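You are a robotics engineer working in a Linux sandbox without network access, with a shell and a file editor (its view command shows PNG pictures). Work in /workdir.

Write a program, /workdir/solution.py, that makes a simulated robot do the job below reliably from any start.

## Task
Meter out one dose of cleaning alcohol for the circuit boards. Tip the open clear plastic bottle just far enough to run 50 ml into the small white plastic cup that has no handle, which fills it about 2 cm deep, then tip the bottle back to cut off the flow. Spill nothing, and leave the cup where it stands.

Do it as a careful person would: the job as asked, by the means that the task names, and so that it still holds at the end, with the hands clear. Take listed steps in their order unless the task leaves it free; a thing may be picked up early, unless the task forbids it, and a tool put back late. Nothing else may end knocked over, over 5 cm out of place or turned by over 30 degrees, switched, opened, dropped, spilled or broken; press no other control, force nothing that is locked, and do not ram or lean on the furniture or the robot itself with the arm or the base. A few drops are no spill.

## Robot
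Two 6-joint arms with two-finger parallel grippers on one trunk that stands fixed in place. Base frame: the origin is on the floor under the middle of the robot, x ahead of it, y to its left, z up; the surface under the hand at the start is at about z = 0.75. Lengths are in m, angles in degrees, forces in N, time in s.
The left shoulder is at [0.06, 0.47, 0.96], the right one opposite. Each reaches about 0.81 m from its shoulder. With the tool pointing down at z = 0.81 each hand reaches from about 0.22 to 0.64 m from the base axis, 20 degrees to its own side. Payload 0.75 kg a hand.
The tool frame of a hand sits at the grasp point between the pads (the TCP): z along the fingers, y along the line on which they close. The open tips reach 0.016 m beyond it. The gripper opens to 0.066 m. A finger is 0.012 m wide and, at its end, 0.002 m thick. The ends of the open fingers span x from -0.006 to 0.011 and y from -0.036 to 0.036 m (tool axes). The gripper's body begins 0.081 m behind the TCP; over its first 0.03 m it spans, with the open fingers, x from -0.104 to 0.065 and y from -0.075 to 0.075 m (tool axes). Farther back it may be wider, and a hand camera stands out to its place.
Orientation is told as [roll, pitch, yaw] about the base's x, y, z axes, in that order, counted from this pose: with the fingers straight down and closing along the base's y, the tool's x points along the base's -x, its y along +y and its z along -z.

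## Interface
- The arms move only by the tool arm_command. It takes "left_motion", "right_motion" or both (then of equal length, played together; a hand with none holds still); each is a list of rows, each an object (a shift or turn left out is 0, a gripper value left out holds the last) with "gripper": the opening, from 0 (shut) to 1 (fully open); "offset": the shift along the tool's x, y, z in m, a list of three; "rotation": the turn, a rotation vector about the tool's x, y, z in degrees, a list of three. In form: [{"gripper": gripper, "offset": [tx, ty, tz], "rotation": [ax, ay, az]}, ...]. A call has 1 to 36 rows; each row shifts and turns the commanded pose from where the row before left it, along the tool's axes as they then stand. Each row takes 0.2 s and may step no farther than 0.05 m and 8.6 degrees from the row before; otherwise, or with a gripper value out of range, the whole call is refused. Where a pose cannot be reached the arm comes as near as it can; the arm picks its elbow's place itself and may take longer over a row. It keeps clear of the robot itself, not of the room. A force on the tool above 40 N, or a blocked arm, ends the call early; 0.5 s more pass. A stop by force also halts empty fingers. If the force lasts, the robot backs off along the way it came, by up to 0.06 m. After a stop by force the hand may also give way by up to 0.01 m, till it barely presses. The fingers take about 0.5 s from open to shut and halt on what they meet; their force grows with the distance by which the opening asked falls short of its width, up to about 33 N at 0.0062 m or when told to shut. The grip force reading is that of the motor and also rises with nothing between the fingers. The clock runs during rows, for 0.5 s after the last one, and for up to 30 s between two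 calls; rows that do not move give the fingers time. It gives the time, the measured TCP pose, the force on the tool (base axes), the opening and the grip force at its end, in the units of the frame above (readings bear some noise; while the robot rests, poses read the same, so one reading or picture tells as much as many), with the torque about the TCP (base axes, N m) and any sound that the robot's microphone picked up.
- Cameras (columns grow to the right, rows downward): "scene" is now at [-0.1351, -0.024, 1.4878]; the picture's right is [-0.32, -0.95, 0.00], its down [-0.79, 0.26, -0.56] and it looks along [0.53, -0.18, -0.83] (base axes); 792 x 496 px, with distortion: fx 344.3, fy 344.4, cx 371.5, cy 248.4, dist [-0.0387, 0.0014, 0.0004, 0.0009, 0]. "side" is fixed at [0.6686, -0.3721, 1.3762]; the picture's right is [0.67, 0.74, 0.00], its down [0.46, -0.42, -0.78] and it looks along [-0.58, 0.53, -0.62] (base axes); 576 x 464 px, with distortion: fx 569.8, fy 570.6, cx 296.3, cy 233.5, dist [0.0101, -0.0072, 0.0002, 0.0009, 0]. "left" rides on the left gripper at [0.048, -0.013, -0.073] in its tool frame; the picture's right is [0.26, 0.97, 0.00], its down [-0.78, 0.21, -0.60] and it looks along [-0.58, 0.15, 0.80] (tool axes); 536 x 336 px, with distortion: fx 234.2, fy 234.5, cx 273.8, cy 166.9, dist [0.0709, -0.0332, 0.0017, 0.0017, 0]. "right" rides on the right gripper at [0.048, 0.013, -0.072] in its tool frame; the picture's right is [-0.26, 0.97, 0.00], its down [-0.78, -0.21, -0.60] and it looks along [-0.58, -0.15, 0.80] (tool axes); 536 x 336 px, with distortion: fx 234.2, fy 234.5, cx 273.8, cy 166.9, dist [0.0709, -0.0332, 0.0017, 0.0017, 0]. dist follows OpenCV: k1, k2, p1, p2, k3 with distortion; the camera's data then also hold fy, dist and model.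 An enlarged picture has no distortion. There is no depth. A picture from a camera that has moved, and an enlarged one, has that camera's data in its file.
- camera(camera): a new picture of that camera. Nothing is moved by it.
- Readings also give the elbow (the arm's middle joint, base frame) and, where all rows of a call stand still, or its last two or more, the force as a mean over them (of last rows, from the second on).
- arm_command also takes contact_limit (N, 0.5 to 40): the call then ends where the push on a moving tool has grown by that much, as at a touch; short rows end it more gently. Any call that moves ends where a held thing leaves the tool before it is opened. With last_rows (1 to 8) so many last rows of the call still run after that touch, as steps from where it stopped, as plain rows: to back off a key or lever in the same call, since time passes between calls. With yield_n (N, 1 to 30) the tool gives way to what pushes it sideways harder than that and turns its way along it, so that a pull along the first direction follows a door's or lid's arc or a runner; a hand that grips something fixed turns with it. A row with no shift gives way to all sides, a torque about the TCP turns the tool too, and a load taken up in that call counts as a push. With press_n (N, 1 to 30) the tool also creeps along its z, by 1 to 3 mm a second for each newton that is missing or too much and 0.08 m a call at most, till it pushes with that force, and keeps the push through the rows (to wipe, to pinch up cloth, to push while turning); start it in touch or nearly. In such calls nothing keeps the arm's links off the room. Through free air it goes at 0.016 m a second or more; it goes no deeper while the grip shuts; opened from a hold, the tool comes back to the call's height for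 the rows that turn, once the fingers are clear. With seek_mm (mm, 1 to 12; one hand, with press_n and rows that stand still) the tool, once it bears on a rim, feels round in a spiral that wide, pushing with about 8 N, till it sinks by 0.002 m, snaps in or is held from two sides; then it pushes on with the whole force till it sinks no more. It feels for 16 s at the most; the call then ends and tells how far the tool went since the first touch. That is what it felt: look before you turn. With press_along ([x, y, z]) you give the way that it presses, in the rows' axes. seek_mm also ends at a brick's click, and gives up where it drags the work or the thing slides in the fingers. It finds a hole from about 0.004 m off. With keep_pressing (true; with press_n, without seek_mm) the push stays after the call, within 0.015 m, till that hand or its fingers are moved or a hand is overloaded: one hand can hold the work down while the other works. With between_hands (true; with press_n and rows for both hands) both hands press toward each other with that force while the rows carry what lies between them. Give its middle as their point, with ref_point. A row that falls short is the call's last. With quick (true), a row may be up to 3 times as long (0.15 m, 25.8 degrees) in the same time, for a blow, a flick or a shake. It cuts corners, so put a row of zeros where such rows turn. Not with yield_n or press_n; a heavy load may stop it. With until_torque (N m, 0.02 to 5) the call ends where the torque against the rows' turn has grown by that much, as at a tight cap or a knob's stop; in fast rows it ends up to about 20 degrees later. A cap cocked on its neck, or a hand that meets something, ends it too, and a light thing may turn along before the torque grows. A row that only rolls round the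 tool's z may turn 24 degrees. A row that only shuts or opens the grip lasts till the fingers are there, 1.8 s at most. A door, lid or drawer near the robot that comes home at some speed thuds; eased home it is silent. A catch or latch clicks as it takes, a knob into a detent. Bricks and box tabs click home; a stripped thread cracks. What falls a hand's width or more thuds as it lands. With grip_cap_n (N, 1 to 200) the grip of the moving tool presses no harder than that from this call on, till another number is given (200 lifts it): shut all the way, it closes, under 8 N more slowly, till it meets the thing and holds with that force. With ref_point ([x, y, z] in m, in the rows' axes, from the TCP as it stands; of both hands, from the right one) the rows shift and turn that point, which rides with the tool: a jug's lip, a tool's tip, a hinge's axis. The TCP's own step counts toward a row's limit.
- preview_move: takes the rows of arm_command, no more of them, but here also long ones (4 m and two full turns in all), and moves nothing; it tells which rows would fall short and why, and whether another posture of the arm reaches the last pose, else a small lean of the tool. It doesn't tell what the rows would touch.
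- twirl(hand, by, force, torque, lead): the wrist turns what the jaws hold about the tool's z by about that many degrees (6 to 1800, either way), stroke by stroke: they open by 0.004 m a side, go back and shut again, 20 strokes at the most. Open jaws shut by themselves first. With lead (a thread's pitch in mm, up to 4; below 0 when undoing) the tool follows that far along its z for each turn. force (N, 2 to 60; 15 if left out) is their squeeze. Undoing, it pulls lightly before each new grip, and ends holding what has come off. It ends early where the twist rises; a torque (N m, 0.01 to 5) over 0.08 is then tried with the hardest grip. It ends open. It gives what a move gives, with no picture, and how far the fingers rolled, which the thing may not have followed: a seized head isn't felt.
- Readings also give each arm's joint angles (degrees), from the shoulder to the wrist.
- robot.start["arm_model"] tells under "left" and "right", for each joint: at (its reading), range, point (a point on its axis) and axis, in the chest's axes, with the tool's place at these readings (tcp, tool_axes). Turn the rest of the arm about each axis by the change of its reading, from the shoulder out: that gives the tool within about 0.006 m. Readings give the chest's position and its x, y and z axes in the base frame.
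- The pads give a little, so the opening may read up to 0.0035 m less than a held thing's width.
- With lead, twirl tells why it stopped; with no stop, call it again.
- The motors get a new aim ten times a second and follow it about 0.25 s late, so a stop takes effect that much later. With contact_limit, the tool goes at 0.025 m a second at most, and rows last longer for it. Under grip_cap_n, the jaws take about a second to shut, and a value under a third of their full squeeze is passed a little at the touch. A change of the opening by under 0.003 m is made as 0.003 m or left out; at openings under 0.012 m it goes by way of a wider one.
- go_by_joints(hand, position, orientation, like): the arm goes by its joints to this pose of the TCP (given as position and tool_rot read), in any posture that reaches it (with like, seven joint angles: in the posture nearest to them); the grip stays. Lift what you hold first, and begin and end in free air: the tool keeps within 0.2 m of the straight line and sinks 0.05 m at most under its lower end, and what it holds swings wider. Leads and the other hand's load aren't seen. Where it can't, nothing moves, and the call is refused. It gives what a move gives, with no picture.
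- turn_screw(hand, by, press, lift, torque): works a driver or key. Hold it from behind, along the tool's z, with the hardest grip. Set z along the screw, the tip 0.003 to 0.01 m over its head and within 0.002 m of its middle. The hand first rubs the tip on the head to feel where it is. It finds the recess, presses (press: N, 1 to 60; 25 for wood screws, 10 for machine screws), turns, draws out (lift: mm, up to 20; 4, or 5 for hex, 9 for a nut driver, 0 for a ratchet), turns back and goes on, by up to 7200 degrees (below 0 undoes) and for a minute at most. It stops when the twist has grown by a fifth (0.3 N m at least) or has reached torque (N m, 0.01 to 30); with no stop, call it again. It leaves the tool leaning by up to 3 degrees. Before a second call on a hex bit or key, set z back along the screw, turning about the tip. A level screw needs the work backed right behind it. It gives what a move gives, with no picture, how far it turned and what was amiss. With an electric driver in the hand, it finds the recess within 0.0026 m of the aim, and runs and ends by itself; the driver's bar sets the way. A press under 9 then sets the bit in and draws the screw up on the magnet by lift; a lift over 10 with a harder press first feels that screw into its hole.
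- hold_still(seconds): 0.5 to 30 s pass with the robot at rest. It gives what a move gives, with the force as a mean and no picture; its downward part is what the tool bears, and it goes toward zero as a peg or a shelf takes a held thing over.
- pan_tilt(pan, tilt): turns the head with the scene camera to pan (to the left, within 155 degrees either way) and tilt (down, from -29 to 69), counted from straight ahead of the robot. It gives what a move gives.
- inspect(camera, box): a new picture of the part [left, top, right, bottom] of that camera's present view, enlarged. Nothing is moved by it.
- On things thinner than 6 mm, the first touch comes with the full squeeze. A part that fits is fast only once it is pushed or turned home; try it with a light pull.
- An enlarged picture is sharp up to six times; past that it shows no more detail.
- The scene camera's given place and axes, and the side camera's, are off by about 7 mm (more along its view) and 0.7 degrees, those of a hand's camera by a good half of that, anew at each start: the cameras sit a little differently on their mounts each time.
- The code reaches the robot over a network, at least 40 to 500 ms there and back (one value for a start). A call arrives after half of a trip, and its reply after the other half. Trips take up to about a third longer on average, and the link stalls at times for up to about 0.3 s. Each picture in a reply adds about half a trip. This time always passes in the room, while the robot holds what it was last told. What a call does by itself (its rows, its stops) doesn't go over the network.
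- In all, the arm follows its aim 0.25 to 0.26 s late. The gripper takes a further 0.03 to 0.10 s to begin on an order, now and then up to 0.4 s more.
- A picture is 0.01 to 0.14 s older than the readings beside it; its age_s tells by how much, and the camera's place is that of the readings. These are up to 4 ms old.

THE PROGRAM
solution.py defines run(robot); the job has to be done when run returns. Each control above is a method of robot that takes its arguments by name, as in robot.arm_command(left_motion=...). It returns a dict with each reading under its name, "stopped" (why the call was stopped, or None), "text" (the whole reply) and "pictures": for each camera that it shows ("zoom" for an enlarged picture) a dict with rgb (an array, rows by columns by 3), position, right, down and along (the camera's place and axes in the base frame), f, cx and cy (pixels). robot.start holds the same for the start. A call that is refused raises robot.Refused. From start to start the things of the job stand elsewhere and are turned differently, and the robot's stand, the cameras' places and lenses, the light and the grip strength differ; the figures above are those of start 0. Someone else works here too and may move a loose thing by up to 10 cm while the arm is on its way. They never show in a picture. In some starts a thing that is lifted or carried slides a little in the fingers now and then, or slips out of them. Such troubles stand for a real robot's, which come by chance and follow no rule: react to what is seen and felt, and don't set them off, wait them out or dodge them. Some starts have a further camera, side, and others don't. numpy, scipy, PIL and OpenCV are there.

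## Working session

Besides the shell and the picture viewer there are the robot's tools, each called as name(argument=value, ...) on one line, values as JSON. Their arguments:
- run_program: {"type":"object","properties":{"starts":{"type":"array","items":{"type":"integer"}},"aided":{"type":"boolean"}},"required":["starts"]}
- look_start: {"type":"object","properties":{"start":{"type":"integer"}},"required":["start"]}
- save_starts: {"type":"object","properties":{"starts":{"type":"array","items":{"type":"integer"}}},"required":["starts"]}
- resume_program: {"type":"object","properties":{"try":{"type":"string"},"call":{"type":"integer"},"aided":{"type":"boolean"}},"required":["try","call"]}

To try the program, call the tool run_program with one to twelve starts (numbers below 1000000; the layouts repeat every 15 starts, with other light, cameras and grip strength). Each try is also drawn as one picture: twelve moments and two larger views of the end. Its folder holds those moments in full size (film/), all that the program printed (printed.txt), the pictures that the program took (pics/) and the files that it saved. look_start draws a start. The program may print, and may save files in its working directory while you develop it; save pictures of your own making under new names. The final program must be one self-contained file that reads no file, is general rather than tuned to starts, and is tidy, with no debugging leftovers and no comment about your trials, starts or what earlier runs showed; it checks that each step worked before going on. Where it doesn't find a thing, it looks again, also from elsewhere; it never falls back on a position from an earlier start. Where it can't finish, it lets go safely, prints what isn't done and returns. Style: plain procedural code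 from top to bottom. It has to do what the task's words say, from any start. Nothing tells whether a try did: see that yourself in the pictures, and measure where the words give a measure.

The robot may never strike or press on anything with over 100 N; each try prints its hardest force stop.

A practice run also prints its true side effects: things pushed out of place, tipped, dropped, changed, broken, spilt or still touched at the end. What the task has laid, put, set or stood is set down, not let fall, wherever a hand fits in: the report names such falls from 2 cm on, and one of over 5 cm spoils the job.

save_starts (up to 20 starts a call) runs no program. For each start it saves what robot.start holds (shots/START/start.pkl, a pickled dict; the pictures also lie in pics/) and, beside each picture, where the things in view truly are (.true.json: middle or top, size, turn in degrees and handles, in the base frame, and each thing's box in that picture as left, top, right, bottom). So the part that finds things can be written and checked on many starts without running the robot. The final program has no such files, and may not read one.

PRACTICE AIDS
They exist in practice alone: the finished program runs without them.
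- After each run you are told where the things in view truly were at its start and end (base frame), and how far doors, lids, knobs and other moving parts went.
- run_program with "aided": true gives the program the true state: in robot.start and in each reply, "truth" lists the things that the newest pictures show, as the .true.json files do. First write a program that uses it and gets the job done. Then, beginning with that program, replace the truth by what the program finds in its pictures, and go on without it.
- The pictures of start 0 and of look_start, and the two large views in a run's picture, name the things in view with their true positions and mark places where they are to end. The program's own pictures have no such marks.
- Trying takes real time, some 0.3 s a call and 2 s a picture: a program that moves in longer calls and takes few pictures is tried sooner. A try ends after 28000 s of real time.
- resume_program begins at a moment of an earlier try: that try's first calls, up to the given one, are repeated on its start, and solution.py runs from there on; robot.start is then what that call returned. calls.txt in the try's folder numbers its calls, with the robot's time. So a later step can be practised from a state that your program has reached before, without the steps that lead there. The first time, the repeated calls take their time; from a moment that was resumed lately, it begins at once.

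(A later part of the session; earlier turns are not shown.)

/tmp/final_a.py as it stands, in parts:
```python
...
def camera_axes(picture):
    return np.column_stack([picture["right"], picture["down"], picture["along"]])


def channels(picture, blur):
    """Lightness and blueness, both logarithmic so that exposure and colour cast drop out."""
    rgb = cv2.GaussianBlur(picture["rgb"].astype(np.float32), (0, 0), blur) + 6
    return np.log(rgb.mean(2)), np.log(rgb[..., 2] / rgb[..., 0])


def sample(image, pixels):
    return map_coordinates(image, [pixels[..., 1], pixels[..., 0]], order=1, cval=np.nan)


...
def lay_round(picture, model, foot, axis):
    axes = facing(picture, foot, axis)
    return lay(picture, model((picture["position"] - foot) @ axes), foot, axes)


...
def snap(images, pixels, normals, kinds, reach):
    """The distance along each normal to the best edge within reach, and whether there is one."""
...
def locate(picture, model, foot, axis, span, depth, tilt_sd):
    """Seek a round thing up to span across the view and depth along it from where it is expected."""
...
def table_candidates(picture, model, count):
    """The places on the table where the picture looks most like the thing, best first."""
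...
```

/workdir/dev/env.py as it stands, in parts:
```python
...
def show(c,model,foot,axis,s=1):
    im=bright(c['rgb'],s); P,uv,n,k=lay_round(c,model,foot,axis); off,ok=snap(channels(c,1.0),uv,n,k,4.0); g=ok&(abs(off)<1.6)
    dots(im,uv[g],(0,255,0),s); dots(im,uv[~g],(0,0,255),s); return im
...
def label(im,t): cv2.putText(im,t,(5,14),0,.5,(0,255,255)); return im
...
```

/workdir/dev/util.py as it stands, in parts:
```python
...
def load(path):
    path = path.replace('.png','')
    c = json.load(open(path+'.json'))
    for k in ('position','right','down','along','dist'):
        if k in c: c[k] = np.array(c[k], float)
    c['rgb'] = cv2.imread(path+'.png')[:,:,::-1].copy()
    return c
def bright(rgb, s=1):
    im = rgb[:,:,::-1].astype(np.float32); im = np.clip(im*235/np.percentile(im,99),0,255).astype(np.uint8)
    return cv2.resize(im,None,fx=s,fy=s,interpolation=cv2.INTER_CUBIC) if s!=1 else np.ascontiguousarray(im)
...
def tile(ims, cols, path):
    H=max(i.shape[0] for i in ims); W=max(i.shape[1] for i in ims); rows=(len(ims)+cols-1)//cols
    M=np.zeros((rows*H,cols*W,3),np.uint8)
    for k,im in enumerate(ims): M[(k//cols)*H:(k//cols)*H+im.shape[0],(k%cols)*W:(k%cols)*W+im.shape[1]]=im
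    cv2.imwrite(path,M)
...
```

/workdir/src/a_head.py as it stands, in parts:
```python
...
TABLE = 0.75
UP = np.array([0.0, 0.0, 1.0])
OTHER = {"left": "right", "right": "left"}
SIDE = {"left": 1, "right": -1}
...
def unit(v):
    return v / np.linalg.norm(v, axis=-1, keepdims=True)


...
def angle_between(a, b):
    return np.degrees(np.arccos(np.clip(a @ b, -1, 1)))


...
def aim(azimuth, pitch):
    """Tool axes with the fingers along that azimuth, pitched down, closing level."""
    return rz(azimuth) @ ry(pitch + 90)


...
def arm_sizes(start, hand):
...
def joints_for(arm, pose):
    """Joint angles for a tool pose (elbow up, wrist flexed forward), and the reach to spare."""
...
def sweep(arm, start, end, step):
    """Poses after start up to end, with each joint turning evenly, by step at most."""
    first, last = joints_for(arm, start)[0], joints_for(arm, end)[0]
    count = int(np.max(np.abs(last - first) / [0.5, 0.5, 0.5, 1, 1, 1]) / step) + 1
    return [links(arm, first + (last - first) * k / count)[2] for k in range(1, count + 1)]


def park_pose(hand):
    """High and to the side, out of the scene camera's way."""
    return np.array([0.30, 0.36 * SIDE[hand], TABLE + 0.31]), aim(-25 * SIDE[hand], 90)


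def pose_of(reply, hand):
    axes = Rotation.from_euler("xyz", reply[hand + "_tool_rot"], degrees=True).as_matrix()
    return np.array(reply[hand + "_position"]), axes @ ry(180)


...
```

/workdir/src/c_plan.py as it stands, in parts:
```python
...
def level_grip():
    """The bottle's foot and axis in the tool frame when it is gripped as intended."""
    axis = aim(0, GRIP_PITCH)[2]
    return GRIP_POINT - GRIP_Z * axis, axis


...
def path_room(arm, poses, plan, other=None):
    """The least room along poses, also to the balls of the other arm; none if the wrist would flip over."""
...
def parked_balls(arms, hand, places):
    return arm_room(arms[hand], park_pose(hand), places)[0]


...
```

```bash
cd /workdir/dev; cat > q1.py <<'E'
exec(open("env.py").read())
D='/workdir/runs/030_start6011/pics/'
ims=[]
for w,zs in (('007_scene',['009_zoom']),('014_scene',['015_zoom']),('021_right',['022_zoom','023_zoom','024_zoom'])):
    W=load(D+w); c=table_candidates(W,cup_edges,4); print(w,np.array(c))
    for z,g in zip(zs,c):
        Z=load(D+z); print(Z['rgb'].shape)
        f,a,s=locate(Z,cup_edges,g,UP,0.012,0.0 if 'scene' in w else 0.024,3.0); print(z,g,f,a,s)
        ims.append(cv2.resize(label(show(Z,cup_edges,f,a),z+' %.2f'%s),(640,640)))
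W=load(D+'021_right'); ims.append(bright(W['rgb']))
tile(ims,3,'/tmp/m.png')
E
python3 q1.py
```

```text
007_scene [[ 0.436  0.024  0.75 ]
 [ 0.648 -0.32   0.75 ]
 [ 0.56   0.108  0.75 ]
 [ 0.54  -0.348  0.75 ]]
(498, 792, 3)
009_zoom [0.436 0.024 0.75 ] [0.435 0.026 0.751] [-0.053 -0.021  0.998] 0.4435483870967742
014_scene [[ 0.432  0.024  0.75 ]
 [ 0.644 -0.32   0.75 ]
 [ 0.556  0.108  0.75 ]
 [ 0.536 -0.348  0.75 ]]
(498, 792, 3)
015_zoom [0.432 0.024 0.75 ] [0.43  0.024 0.754] [-0.062 -0.002  0.998] 0.4032258064516129
021_right [[ 0.564 -0.272  0.75 ]
 [ 0.512 -0.392  0.75 ]
 [ 0.596 -0.44   0.75 ]
 [ 0.632 -0.264  0.75 ]]
(332, 536, 3)
022_zoom [ 0.564 -0.272  0.75 ] [ 0.581 -0.281  0.73 ] [ 0.036 -0.02   0.999] 0.28225806451612906
(332, 536, 3)
023_zoom [ 0.512 -0.392  0.75 ] [ 0.528 -0.407  0.74 ] [0.026 0.007 1.   ] 0.4274193548387097
(332, 536, 3)
024_zoom [ 0.596 -0.44   0.75 ] [ 0.59  -0.443  0.751] [0.017 0.046 0.999] 0.5080645161290323
```

View /tmp/m.png

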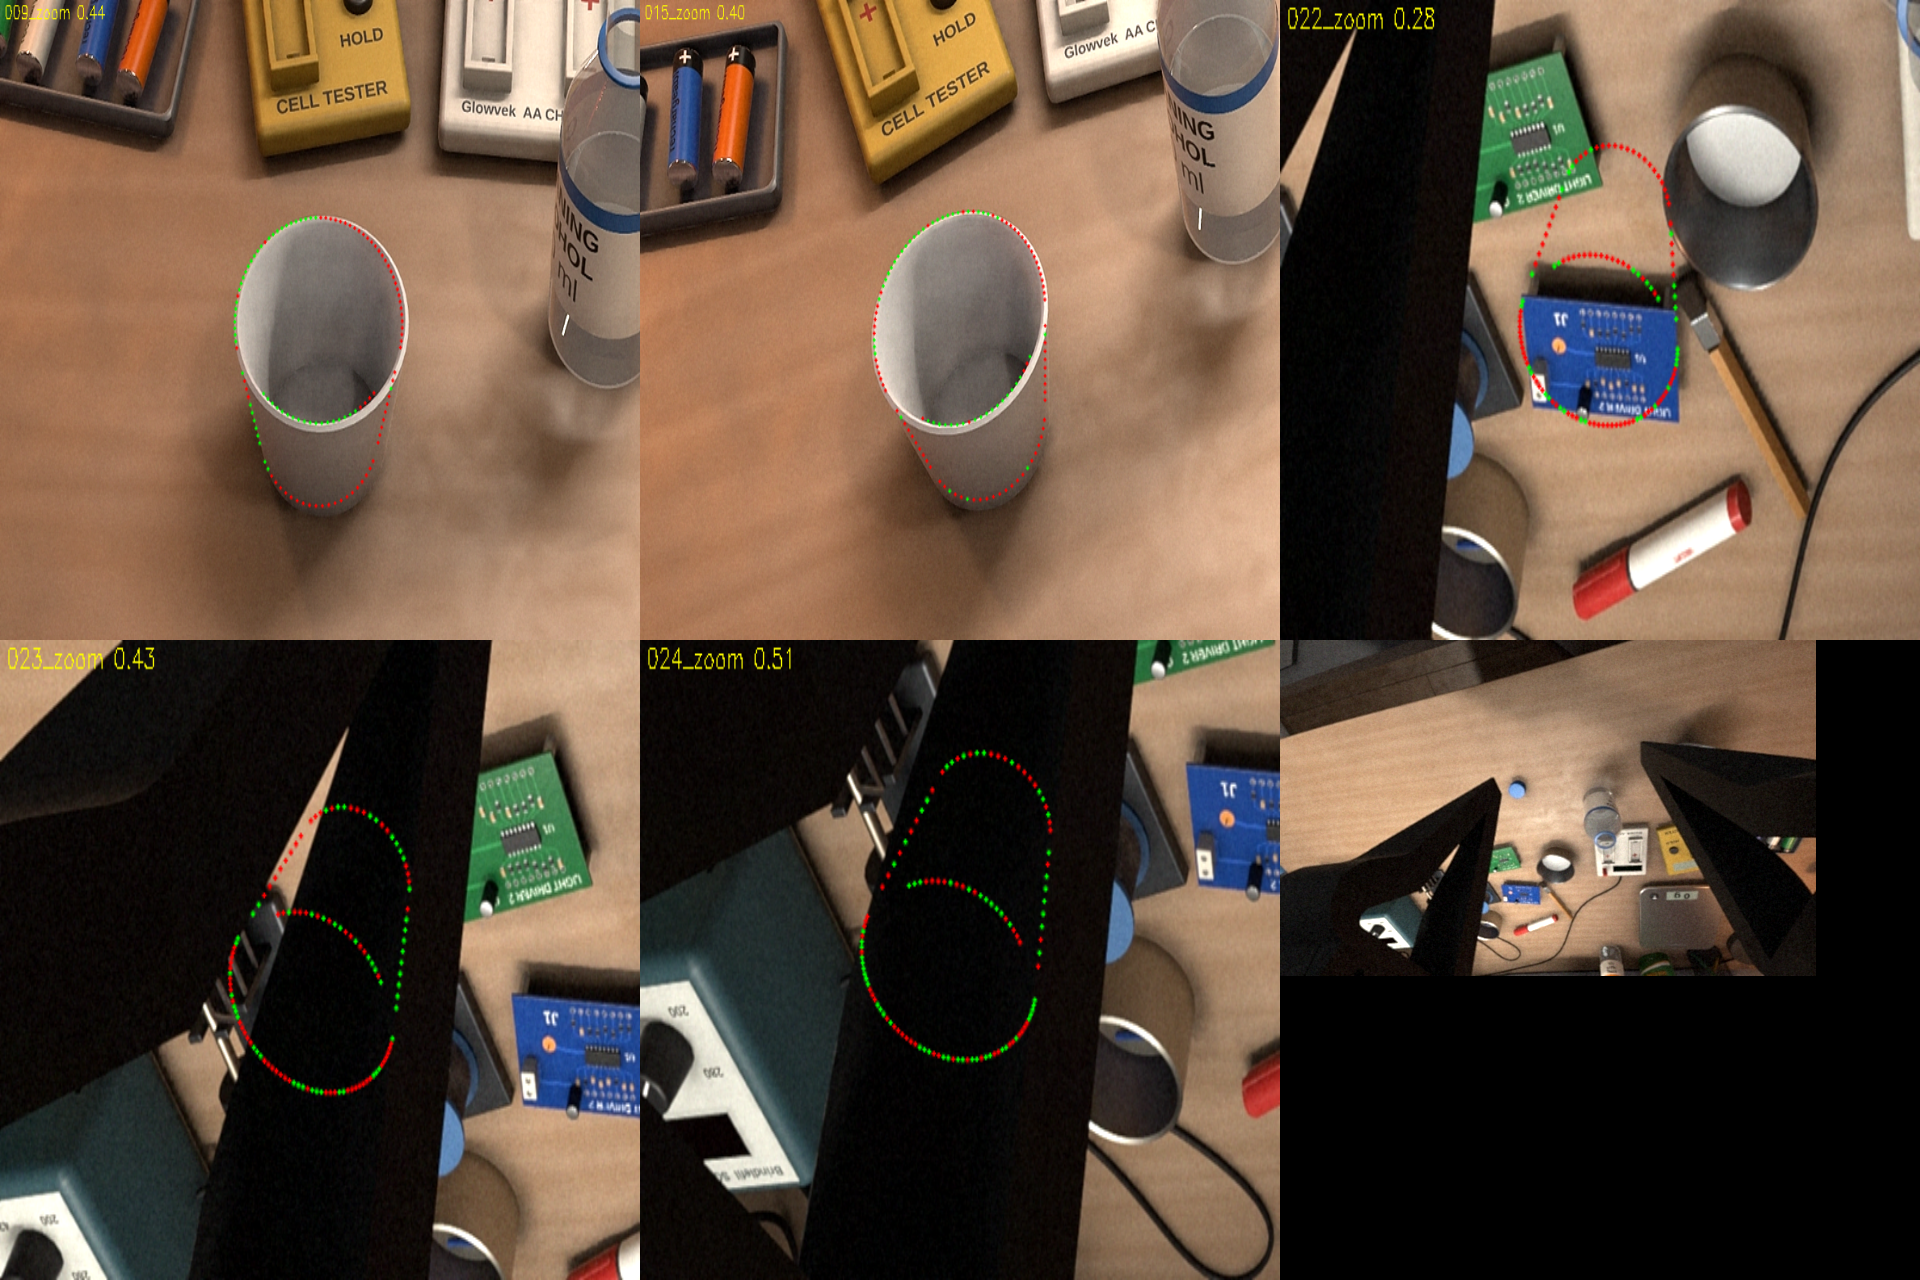

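```bash
cd /workdir/dev; cat > q2.py <<'E'
exec(open("env.py").read())
import os,re
items=[]
for d in sorted(glob.glob('/workdir/runs/*')):
    if int(os.path.basename(d)[:3])<15: continue
    fs=sorted(glob.glob(d+'/pics/*.json')); sc=None; n=0
    for f in fs:
        if 'true' in f or '/000_' in f: continue
        c=json.load(open(f))
        if f.endswith('scene.json'): sc=c
        elif f.endswith('zoom.json') and sc and np.allclose(c['position'],sc['position'],atol=1e-3):
            items.append(f[:-5]); n+=1
print(len(items))
pickle.dump(items,open('scene_zooms.pkl','wb'))
from collections import Counter
print(Counter(i.split('/')[3][:3] for i in items))
E
python3 q2.py
```

```text
683
Counter({'026': 117, '030': 109, '015': 86, '017': 81, '025': 61, '022': 60, '023': 44, '019': 40, '016': 39, '018': 32, '024': 14})
```

```bash
cd /workdir/dev; cat > q3.py <<'E'
import os; os.environ['OMP_NUM_THREADS']='1'; os.environ['OPENBLAS_NUM_THREADS']='1'
exec(open("env.py").read())
from multiprocessing import Pool
items=pickle.load(open('scene_zooms.pkl','rb'))
def job(f):
    Z=load(f); h,w=Z['rgb'].shape[:2]
    ray=Z['along']+Z['right']*((w-1)/2-Z['cx'])/Z['f']+Z['down']*((h-1)/2-Z['cy'])/Z['f']
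    g=Z['position']+ray*(TABLE+.05-Z['position'][2])/ray[2]-.05*UP
    out={}
    for name,m in (('cup',cup_edges),('bottle',bottle_edges)):
        for d in (0.0,0.02):
            ft,a,s=locate(Z,m,g,UP,0.012,d,3.0)
            out[name,d]=(s,(ft-g)@unit(g-Z['position']),angle_between(a,UP))
    return f,g,out
t=time.time()
with Pool(2) as p: R=p.map(job,items,8)
pickle.dump(R,open('q3.pkl','wb')); print(time.time()-t)
for name in ('cup','bottle'):
    for d in (0.0,0.02):
        s=np.array([r[2][name,d][0] for r in R]); print(name,d,np.histogram(s,np.arange(0,1.01,.05))[0])
E
timeout 560 python3 q3.py
```

```text
68.26019501686096
cup 0.0 [  3  15  62 143  98  33   0   2   1   6   7   6   2   3   6   4  38  54 117  83]
cup 0.02 [  3  14  57 114 121  39   5   2   1   1   3   3   0   4   3   5  31  52 143  82]
bottle 0.0 [  2  96 104 118  29   8   3   5   7   1   1   2   7  34 110 119  37   0   0   0]
bottle 0.02 [  0  88 102 115  40  12   3   3   4   4   2   1   1  18  90 150  47   3   0   0]
```

```bash
cd /workdir/dev; cat > q4.py <<'E'
exec(open("env.py").read())
R=pickle.load(open('q3.pkl','rb')); ims=[]
for f,g,o in R:
    for name,m in (('cup',cup_edges),('bottle',bottle_edges)):
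        a,b=o[name,0.0],o[name,0.02]
        if 0.36<b[0]<0.66 or 0.36<a[0]<0.6:
            print(f[14:],name,'%.2f -> %.2f depth %.0f tilt %.1f'%(a[0],b[0],b[1]*1000,b[2]))
            Z=load(f); ft,ax,s=locate(Z,m,g,UP,0.012,0.02,3.0)
            ims.append(label(cv2.resize(show(Z,m,ft,ax),(240,240),interpolation=cv2.INTER_AREA),'%s %.2f %.2f'%(f.split('/')[3][9:],a[0],b[0])))
tile(ims[:48],8,'/tmp/m.png')
d=np.array([o['cup',0.02][1] for f,g,o in R if o['cup',0.02][0]>.7]); print(np.percentile(d*1000,[0,5,50,95,100]))
d=np.array([o['bottle',0.02][1] for f,g,o in R if o['bottle',0.02][0]>.6]); print(np.percentile(d*1000,[0,5,50,95,100]))
E
python3 q4.py
```

```text
015_start1/pics/013_zoom cup 0.45 -> 0.49 depth -22 tilt 1.0
017_start30/pics/015_zoom bottle 0.37 -> 0.41 depth -24 tilt 2.4
017_start33/pics/251_zoom bottle 0.35 -> 0.37 depth 12 tilt 1.1
018_start42/pics/009_zoom cup 0.60 -> 0.90 depth -26 tilt 0.4
018_start42/pics/013_zoom cup 0.57 -> 0.92 depth -26 tilt 0.4
018_start42/pics/184_zoom cup 0.53 -> 0.93 depth -26 tilt 0.4
018_start44/pics/013_zoom cup 0.62 -> 0.57 depth -13 tilt 0.5
019_start106/pics/013_zoom bottle 0.41 -> 0.46 depth -5 tilt 3.0
022_start0/pics/024_zoom bottle 0.59 -> 0.58 depth -0 tilt 0.4
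022_start1/pics/060_zoom cup 0.53 -> 0.52 depth -8 tilt 0.4
022_start1/pics/092_zoom cup 0.44 -> 0.50 depth -21 tilt 1.1
022_start3/pics/024_zoom cup 0.46 -> 0.58 depth -16 tilt 1.6
022_start3/pics/024_zoom bottle 0.38 -> 0.39 depth -21 tilt 1.7
023_start6/pics/008_zoom bottle 0.69 -> 0.65 depth 1 tilt 0.3
023_start6/pics/021_zoom bottle 0.66 -> 0.65 depth 1 tilt 0.3
023_start6/pics/176_zoom cup 0.38 -> 0.39 depth 26 tilt 4.0
023_start6/pics/176_zoom bottle 0.42 -> 0.46 depth -5 tilt 0.9
025_start300/pics/014_zoom cup 0.38 -> 0.44 depth -7 tilt 2.0
025_start300/pics/014_zoom bottle 0.43 -> 0.53 depth -7 tilt 0.8
025_start303/pics/013_zoom cup 0.56 -> 0.73 depth 13 tilt 0.1
025_start311/pics/008_zoom cup 0.23 -> 0.36 depth 14 tilt 10.5
025_start311/pics/009_zoom cup 0.52 -> 0.92 depth -26 tilt 0.9
025_start311/pics/013_zoom cup 0.52 -> 0.91 depth -27 tilt 0.8
025_start311/pics/044_zoom cup 0.48 -> 0.92 depth -27 tilt 0.9
025_start311/pics/179_zoom bottle 0.57 -> 0.75 depth -25 tilt 0.4
025_start311/pics/180_zoom cup 0.52 -> 0.92 depth -26 tilt 0.9
025_start316/pics/013_zoom cup 0.60 -> 0.57 depth 2 tilt 0.6
025_start316/pics/013_zoom bottle 0.37 -> 0.34 depth 3 tilt 1.4
026_start123457/pics/013_zoom bottle 0.41 -> 0.41 depth -3 tilt 0.3
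026_start123457/pics/057_zoom bottle 0.35 -> 0.41 depth -5 tilt 0.9
026_start123457/pics/058_zoom bottle 0.42 -> 0.41 depth -4 tilt 0.3
026_start123457/pics/092_zoom bottle 0.42 -> 0.46 depth -4 tilt 0.4
026_start456790/pics/090_zoom cup 0.59 -> 0.85 depth 20 tilt 1.1
026_start5017/pics/009_zoom cup 0.55 -> 0.97 depth 24 tilt 1.0
026_start5017/pics/012_zoom cup 0.54 -> 0.93 depth 25 tilt 1.1
026_start5017/pics/013_zoom bottle 0.48 -> 0.51 depth 7 tilt 0.5
026_start5017/pics/183_zoom cup 0.58 -> 0.94 depth 23 tilt 1.1
030_start6003/pics/013_zoom cup 0.47 -> 0.53 depth -12 tilt 4.9
030_start6007/pics/014_zoom bottle 0.42 -> 0.46 depth -32 tilt 0.9
030_start6011/pics/008_zoom bottle 0.53 -> 0.71 depth -37 tilt 0.0
030_start6011/pics/009_zoom cup 0.46 -> 0.85 depth -40 tilt 0.7
030_start6011/pics/015_zoom cup 0.46 -> 0.90 depth -38 tilt 0.6
[-39.915 -17.184  -1.686  15.637  25.494]
[-37.355 -13.023   0.618  16.703  27.812]
```

View /tmp/m.png

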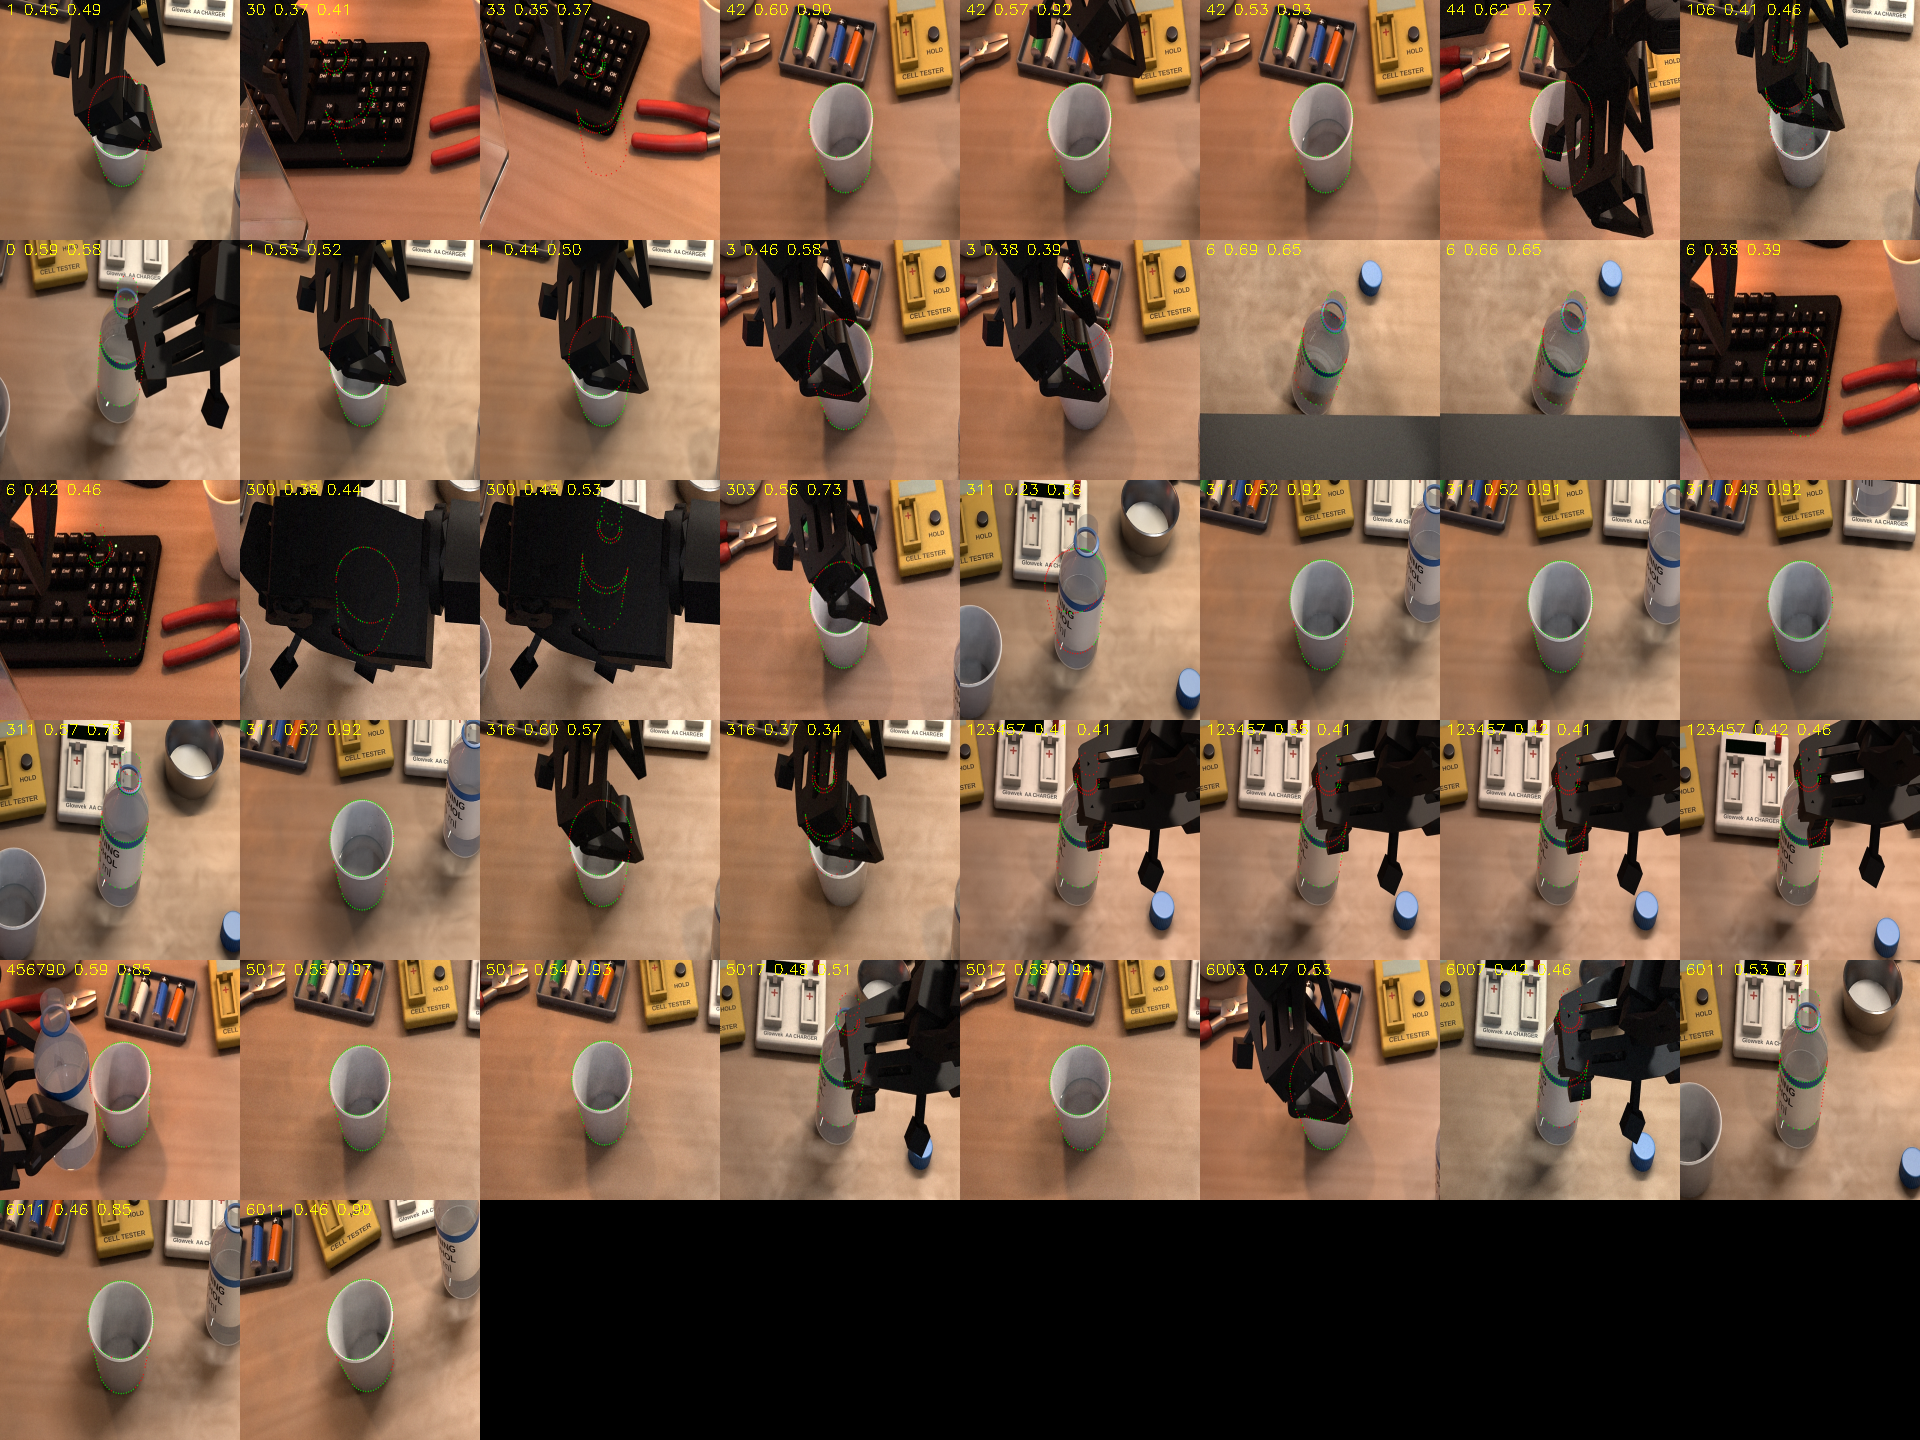

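```bash
cd /workdir/dev; cat > q5.py <<'E'
exec(open("env.py").read())
import json
def places_of(s):
    T=json.load(open(glob.glob(f'/workdir/shots/{s}/pics/*scene.true.json')[0]))
    T=T if isinstance(T,list) else T['things']
    g=lambda n:np.r_[[t for t in T if t['name']==n][0]['centre'][:2],TABLE]
    return dict(bottle=g('alcohol bottle'),cup=g('weighing cup'))
R=pickle.load(open('q3.pkl','rb')); seen=set(); rows=[]
for f,g,o in R:
    st=int(f.split('/')[3][9:])
    for name,m in (('cup',cup_edges),('bottle',bottle_edges)):
        if (st,name) in seen or o[name,0.02][0]<.68 or int(f.split('/')[-1][:3])>12: continue
        seen.add((st,name)); Z=load(f); ft,ax,s=locate(Z,m,g,UP,0.012,0.02,3.0)
        sight=ft-Z['position']; pl=ft+sight*(TABLE-ft[2])/sight[2]; t=places_of(st%15)[name]
        rows.append((st,name=='cup',*(pl-t)[:2]*1000,*(ft-pl)*1000))
A=np.array(rows); np.set_printoptions(precision=1)
for c in (0,1):
    B=A[A[:,1]==c]; k=-(B[:,2]@B[:,4])/(B[:,4]@B[:,4])
    print('cup' if c else 'bottle',len(B),'k',k,'plane sd',B[:,2:4].std(0),'max',abs(B[:,2:4]).max(0))
    for k in (0.5,0.7,1.0):
        e=B[:,2:4]+k*B[:,4:6]; print('  k',k,e.mean(0),e.std(0),abs(e).max(0))
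print(A[np.isin(A[:,0]%15,[7,11])])
E
python3 q5.py
```

```text
bottle 62 k 1.0812785970786747 plane sd [12.3  8. ] max [27.2 18. ]
  k 0.5 [-0.4 -3.3] [10.6  7.9] [26.5 18.2]
  k 0.7 [-0.1 -3.3] [10.1  7.9] [26.3 18.3]
  k 1.0 [ 0.5 -3.5] [9.8 7.9] [25.9 18.7]
cup 63 k 1.000272140938228 plane sd [11.6  8.2] max [25.2 22.2]
  k 0.5 [-0.6 -3.1] [10.1  8. ] [26.2 20.5]
  k 0.7 [-0.6 -3. ] [9.8 7.9] [26.9 19.7]
  k 1.0 [-0.7 -3. ] [9.6 7.8] [27.8 18.7]
[[     7.       0.     -27.1      1.8      7.2     -1.7     -9. ]
 [     7.       1.     -25.2     -0.8      5.1      1.      -6.6]
 [    41.       0.      19.1    -10.1     -2.5      0.5      3.1]
 [    41.       1.      20.7     -8.8     -4.4     -0.1      5.8]
 [   112.       0.       5.2    -11.       1.6     -0.4     -1.9]
 [   112.       1.       5.2    -12.4      4.7      0.8     -5.8]
 [    11.       0.     -18.9     -3.3     11.4     -2.3    -14.9]
 [    11.       1.     -18.1     -6.3     10.1      0.4    -14.3]
 [   311.       0.      16.9    -12.3    -14.5      3.      17.9]
 [   311.       1.      15.2     -8.4    -14.5     -0.5     19.3]
 [123457.       0.       4.1      3.4      4.2     -0.9     -5. ]
 [123457.       1.       3.6      2.4      2.4      0.5     -3. ]
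 [  5017.       0.     -18.4     -1.6     19.8     -4.7    -24.4]
 [  5017.       1.     -14.9     -8.6     16.3      3.     -20.9]
 [  6007.       0.       1.6      2.6      2.7     -0.6     -3.2]
 [  6007.       1.       5.       3.1     -2.5     -0.5      3.1]
 [  6011.       0.      25.8     -8.9    -21.5      4.2     26.1]
 [  6011.       1.      24.      -3.5    -22.1     -0.9     28.9]]
```

```bash
cd /workdir/dev; cat > q6.py <<'E'
import os; os.environ['OMP_NUM_THREADS']='1'; os.environ['OPENBLAS_NUM_THREADS']='1'
exec(open("env.py").read())
from multiprocessing import Pool
def places_of(s):
    T=json.load(open(glob.glob(f'/workdir/shots/{s}/pics/*scene.true.json')[0]))
    T=T if isinstance(T,list) else T['things']
    g=lambda n:np.r_[[t for t in T if t['name']==n][0]['centre'][:2],TABLE]
    return dict(bottle=g('alcohol bottle'),cup=g('weighing cup'))
DARKS=(0,12,18,24,30)
def shares(Z,m,foot,axis):
    images=channels(Z,1.0); _,px,n,k=lay_round(Z,m,foot,axis); off,found=snap(images,px,n,k,4.0); L=sample(images[0],px); out=[]
    for d in DARKS:
        v=L>np.log(d+6-1e-3); out.append((found&(abs(off)<1.6)&v).sum()/max(v.sum(),len(px)/2))
    return out
def scene_job(r):
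    f,g,_=r; Z=load(f); o=[]
    for name,m in (('cup',cup_edges),('bottle',bottle_edges)):
        ft,a,s=locate(Z,m,g,UP,0.012,0.024,3.0); o.append((f,name,ft,a,shares(Z,m,ft,a)))
    return o
def hand_job(f):
    hand='left' if 'left' in f else 'right'; st=int(f.split('/')[3][9:]); Z=load(f)
    S=pickle.load(open('/workdir/shots/0/start.pkl','rb')); first=S['pictures'][hand]; p,ax=pose_of(S,hand)
    stated,turn=(first['position']-p)@ax, ax.T@camera_axes(first)
    axes=camera_axes(Z)@turn.T; pos=Z['position']-axes@stated; res=[]
    foot,axis=level_grip()
    res.append(locate(Z,bottle_edges,pos+axes@foot,axes@axis,0.012,0.012,5.0))
    b=places_of(st%15)['bottle']
    if (b+.06*UP-Z['position'])@Z['along']>0.04: res.append(locate(Z,bottle_edges,b,UP,0.036,0.036,3.0))
    sh=[shares(Z,bottle_edges,r[0],r[1]) for r in res]
    return [(f,'hand%d'%i,r[0],r[1],s) for i,(r,s) in enumerate(zip(res,sh))]
R=pickle.load(open('q3.pkl','rb'))
H=[f[:-5] for d in sorted(glob.glob('/workdir/runs/030*')+glob.glob('/workdir/runs/026*')) for f in sorted(glob.glob(d+'/pics/*t.json')) if 'true' not in f and '/000_' not in f]
print(len(H)); t=time.time()
with Pool(2) as p:
    A=sum(p.map(scene_job,R,8),[]); print(time.time()-t,flush=True); B=sum(p.map(hand_job,H,4),[])
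pickle.dump(A+B,open('q6.pkl','wb')); print(time.time()-t)
for name in ('cup','bottle','hand0','hand1'):
    for i,d in enumerate(DARKS):
        s=np.array([r[4][i] for r in A+B if r[1]==name]); print('%-7s%3d'%(name,d),' '.join('%3d'%x for x in np.histogram(s,np.arange(0,1.01,.05))[0]))
E
timeout 570 python3 q6.py
```

```text
629
50.08033633232117
136.78337836265564
cup      0   3   5  27 107 139  54  18   2   1   1   3   2   2   2   6   4  32  50 143  82
cup     12   6   8  31 115 131  50  13   2   0   0   0   3   2   0   1   0  28  58 152  83
cup     18   8  10  32 115 127  50  12   2   0   0   0   1   0   1   1   3  24  56 159  82
cup     24   9  11  39 110 126  45  14   2   0   1   0   0   2   0   1   3  24  49 161  86
cup     30  10  12  39 112 125  43  13   2   1   0   2   1   1   1   0   3  30  47 152  89
bottle   0   1  75 115 111  39  11  12   4   4   0   1   0   2  15  90 157  43   3   0   0
bottle  12   4  80 130 111  36   6   2   0   0   1   3   0   2  12  92 157  44   3   0   0
bottle  18   6  89 139 107  25   1   1   1   0   0   2   2   1  13  91 158  44   3   0   0
bottle  24   8 100 146  99  12   2   1   1   0   0   3   1   2  14  90 157  44   3   0   0
bottle  30   9 104 171  70  13   0   1   1   0   0   2   2   3  24  99 141  41   2   0   0
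hand0    0   0   0  31 104  99  48   8   1   0   1   1   0   5  38 102 115  69   7   0   0
hand0   12   0   1  41 107  94  41   6   1   0   0   2   0   3  39  99 118  69   8   0   0
hand0   18   0   5  50 109  84  35   7   1   0   0   2   0  13  40 112 103  60   8   0   0
hand0   24   1  11  58 106  82  30   2   1   2   0   2   9  24  57  92  88  56   8   0   0
hand0   30   2  18  69 109  72  17   4   4   6  10   8  22  30  51  89  64  46   8   0   0
hand1    0  23   6  10  25  44  44  44  35  14   4   6   3   4  22  49  85 104  38   6   1
hand1   12  26  11  18  27  36  54  38  24  11   5   5   1   7  21  49  82 107  38   6   1
hand1   18  34  13  21  34  36  41  35  20  12   5   4   3   8  23  54  79 100  38   6   1
hand1   24  40  17  25  34  31  40  27  19  11   7   3   5  11  33  51  73  96  37   6   1
hand1   30  46  18  38  21  32  33  34  14  13   5   9   9  23  27  48  65  93  32   6   1
```

```bash
cd /workdir/dev; cat > q7.py <<'E'
exec(open("env.py").read())
R=pickle.load(open('q6.pkl','rb')); ims=[]
for f,name,ft,a,s in R:
    if 0.42<s[1]<0.62 or (s[0]>0.6 and s[2]<0.55):
        Z=load(f); m=cup_edges if name=='cup' else bottle_edges
        ims.append(label(cv2.resize(show(Z,m,ft,a),(320,200),interpolation=cv2.INTER_AREA),'%s %s %.2f %.2f %.2f'%(f.split('/')[3][9:],name,s[0],s[1],s[2])))
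print(len(ims)); tile(ims[:42],6,'/tmp/m.png')
E
python3 q7.py
```

```text
30
```

View /tmp/m.png

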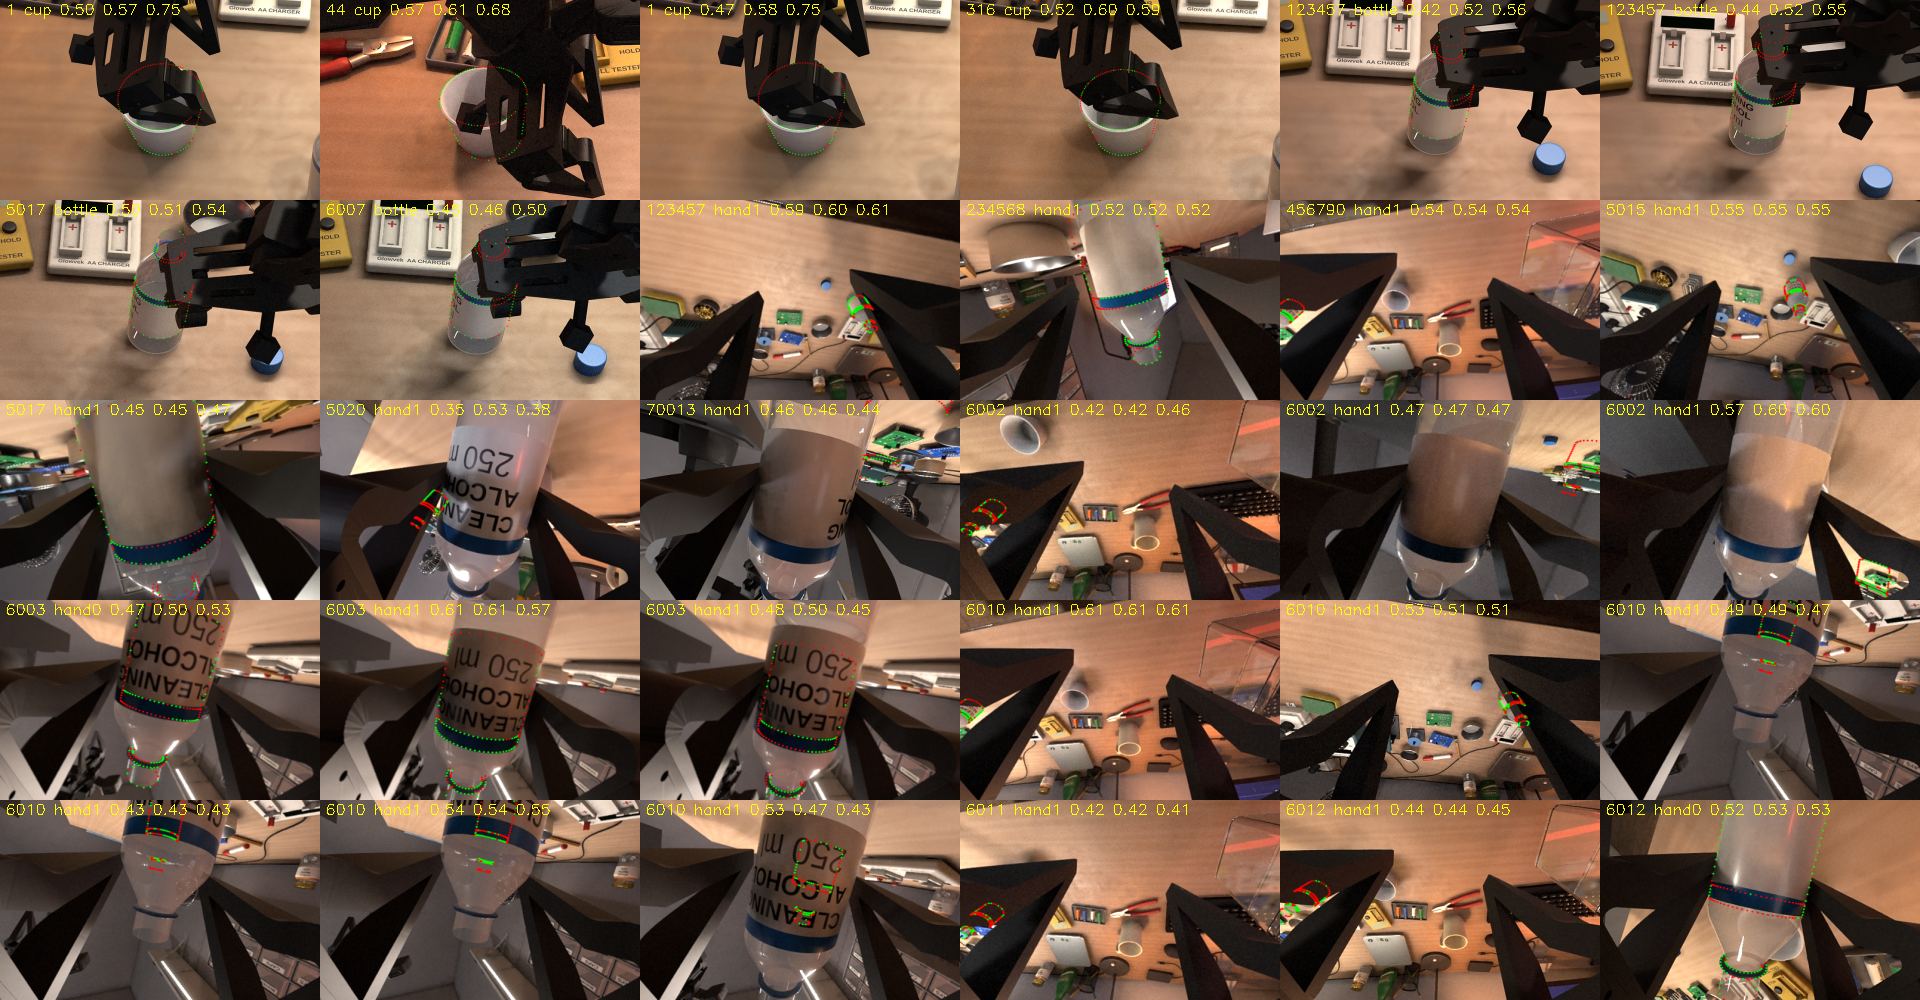

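```bash
cd /workdir/dev; cat > q8.py <<'E'
exec(open("env.py").read())
st=pickle.load(open('/workdir/shots/0/start.pkl','rb'))
arms={h:arm_sizes(st,h) for h in OTHER}; print(arms['left'])
pl=dict(bottle=np.array([.45,-.1,TABLE]),cup=np.array([.41,.03,TABLE]),spare=0.0)
for h in OTHER:
  for x,y,z,p in ((.28,.12,.3,100),(.41,.12,.3,100),(.40,.16,.26,100),(.38,.16,.26,100),(.36,.16,.26,105),(.36,.18,.26,110),(.40,.2,.26,100)):
    pose=(np.array([x,y*SIDE[h],TABLE+z]),aim(0,p)); j,sp=joints_for(arms[h],pose)
    way=sweep(arms[h],park_pose(h),pose,10.0)
    print(h,x,y,z,p,j,'%.3f'%sp,'%.3f'%path_room(arms[h],way,pl,parked_balls(arms,OTHER[h],pl)))
E
python3 q8.py
```

```text
{'shoulder': array([0.06, 0.47, 0.96]), 'upper': np.float64(0.3058955050339903), 'fore': np.float64(0.29994069413802454), 'hand': np.float64(0.1998210449377142), 'raise': np.float64(78.76292260338288), 'most lift': 70.0}
left 0.28 0.12 0.3 100 [-53.938  14.558  73.308  -8.149  97.98  -54.658] 0.087 0.065
left 0.41 0.12 0.3 100 [-42.28   38.593  34.092  -7.38  114.566 -44.927] 0.012 0.012
left 0.4 0.16 0.26 100 [-39.585  26.309  62.917  -6.423  98.46  -40.104] 0.061 0.061
left 0.38 0.16 0.26 100 [-41.136  22.801  68.517  -6.598  96.205 -41.418] 0.074 0.069
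left 0.36 0.16 0.26 105 [-41.375  22.333  69.973  -9.972  98.929 -41.956] 0.078 0.063
left 0.36 0.18 0.26 110 [-38.197  22.383  70.896 -12.506 102.392 -39.203] 0.080 0.054
left 0.4 0.2 0.26 100 [-35.758  20.784  71.655  -5.853  95.674 -35.924] 0.082 0.071
right 0.28 0.12 0.3 100 [53.955 14.586 73.295  8.15  97.962 54.674] 0.087 0.065
right 0.41 0.12 0.3 100 [ 42.298  38.611  34.095   7.381 114.544  44.942] 0.012 0.012
right 0.4 0.16 0.26 100 [39.605 26.331 62.911  6.426 98.442 40.122] 0.061 0.061
right 0.38 0.16 0.26 100 [41.156 22.824 68.509  6.601 96.188 41.436] 0.074 0.070
right 0.36 0.16 0.26 105 [41.396 22.355 69.966  9.976 98.91  41.974] 0.078 0.063
right 0.36 0.18 0.26 110 [ 38.219  22.402  70.894  12.511 102.371  39.222] 0.080 0.054
right 0.4 0.2 0.26 100 [35.78  20.804 71.653  5.856 95.654 35.944] 0.082 0.071
```

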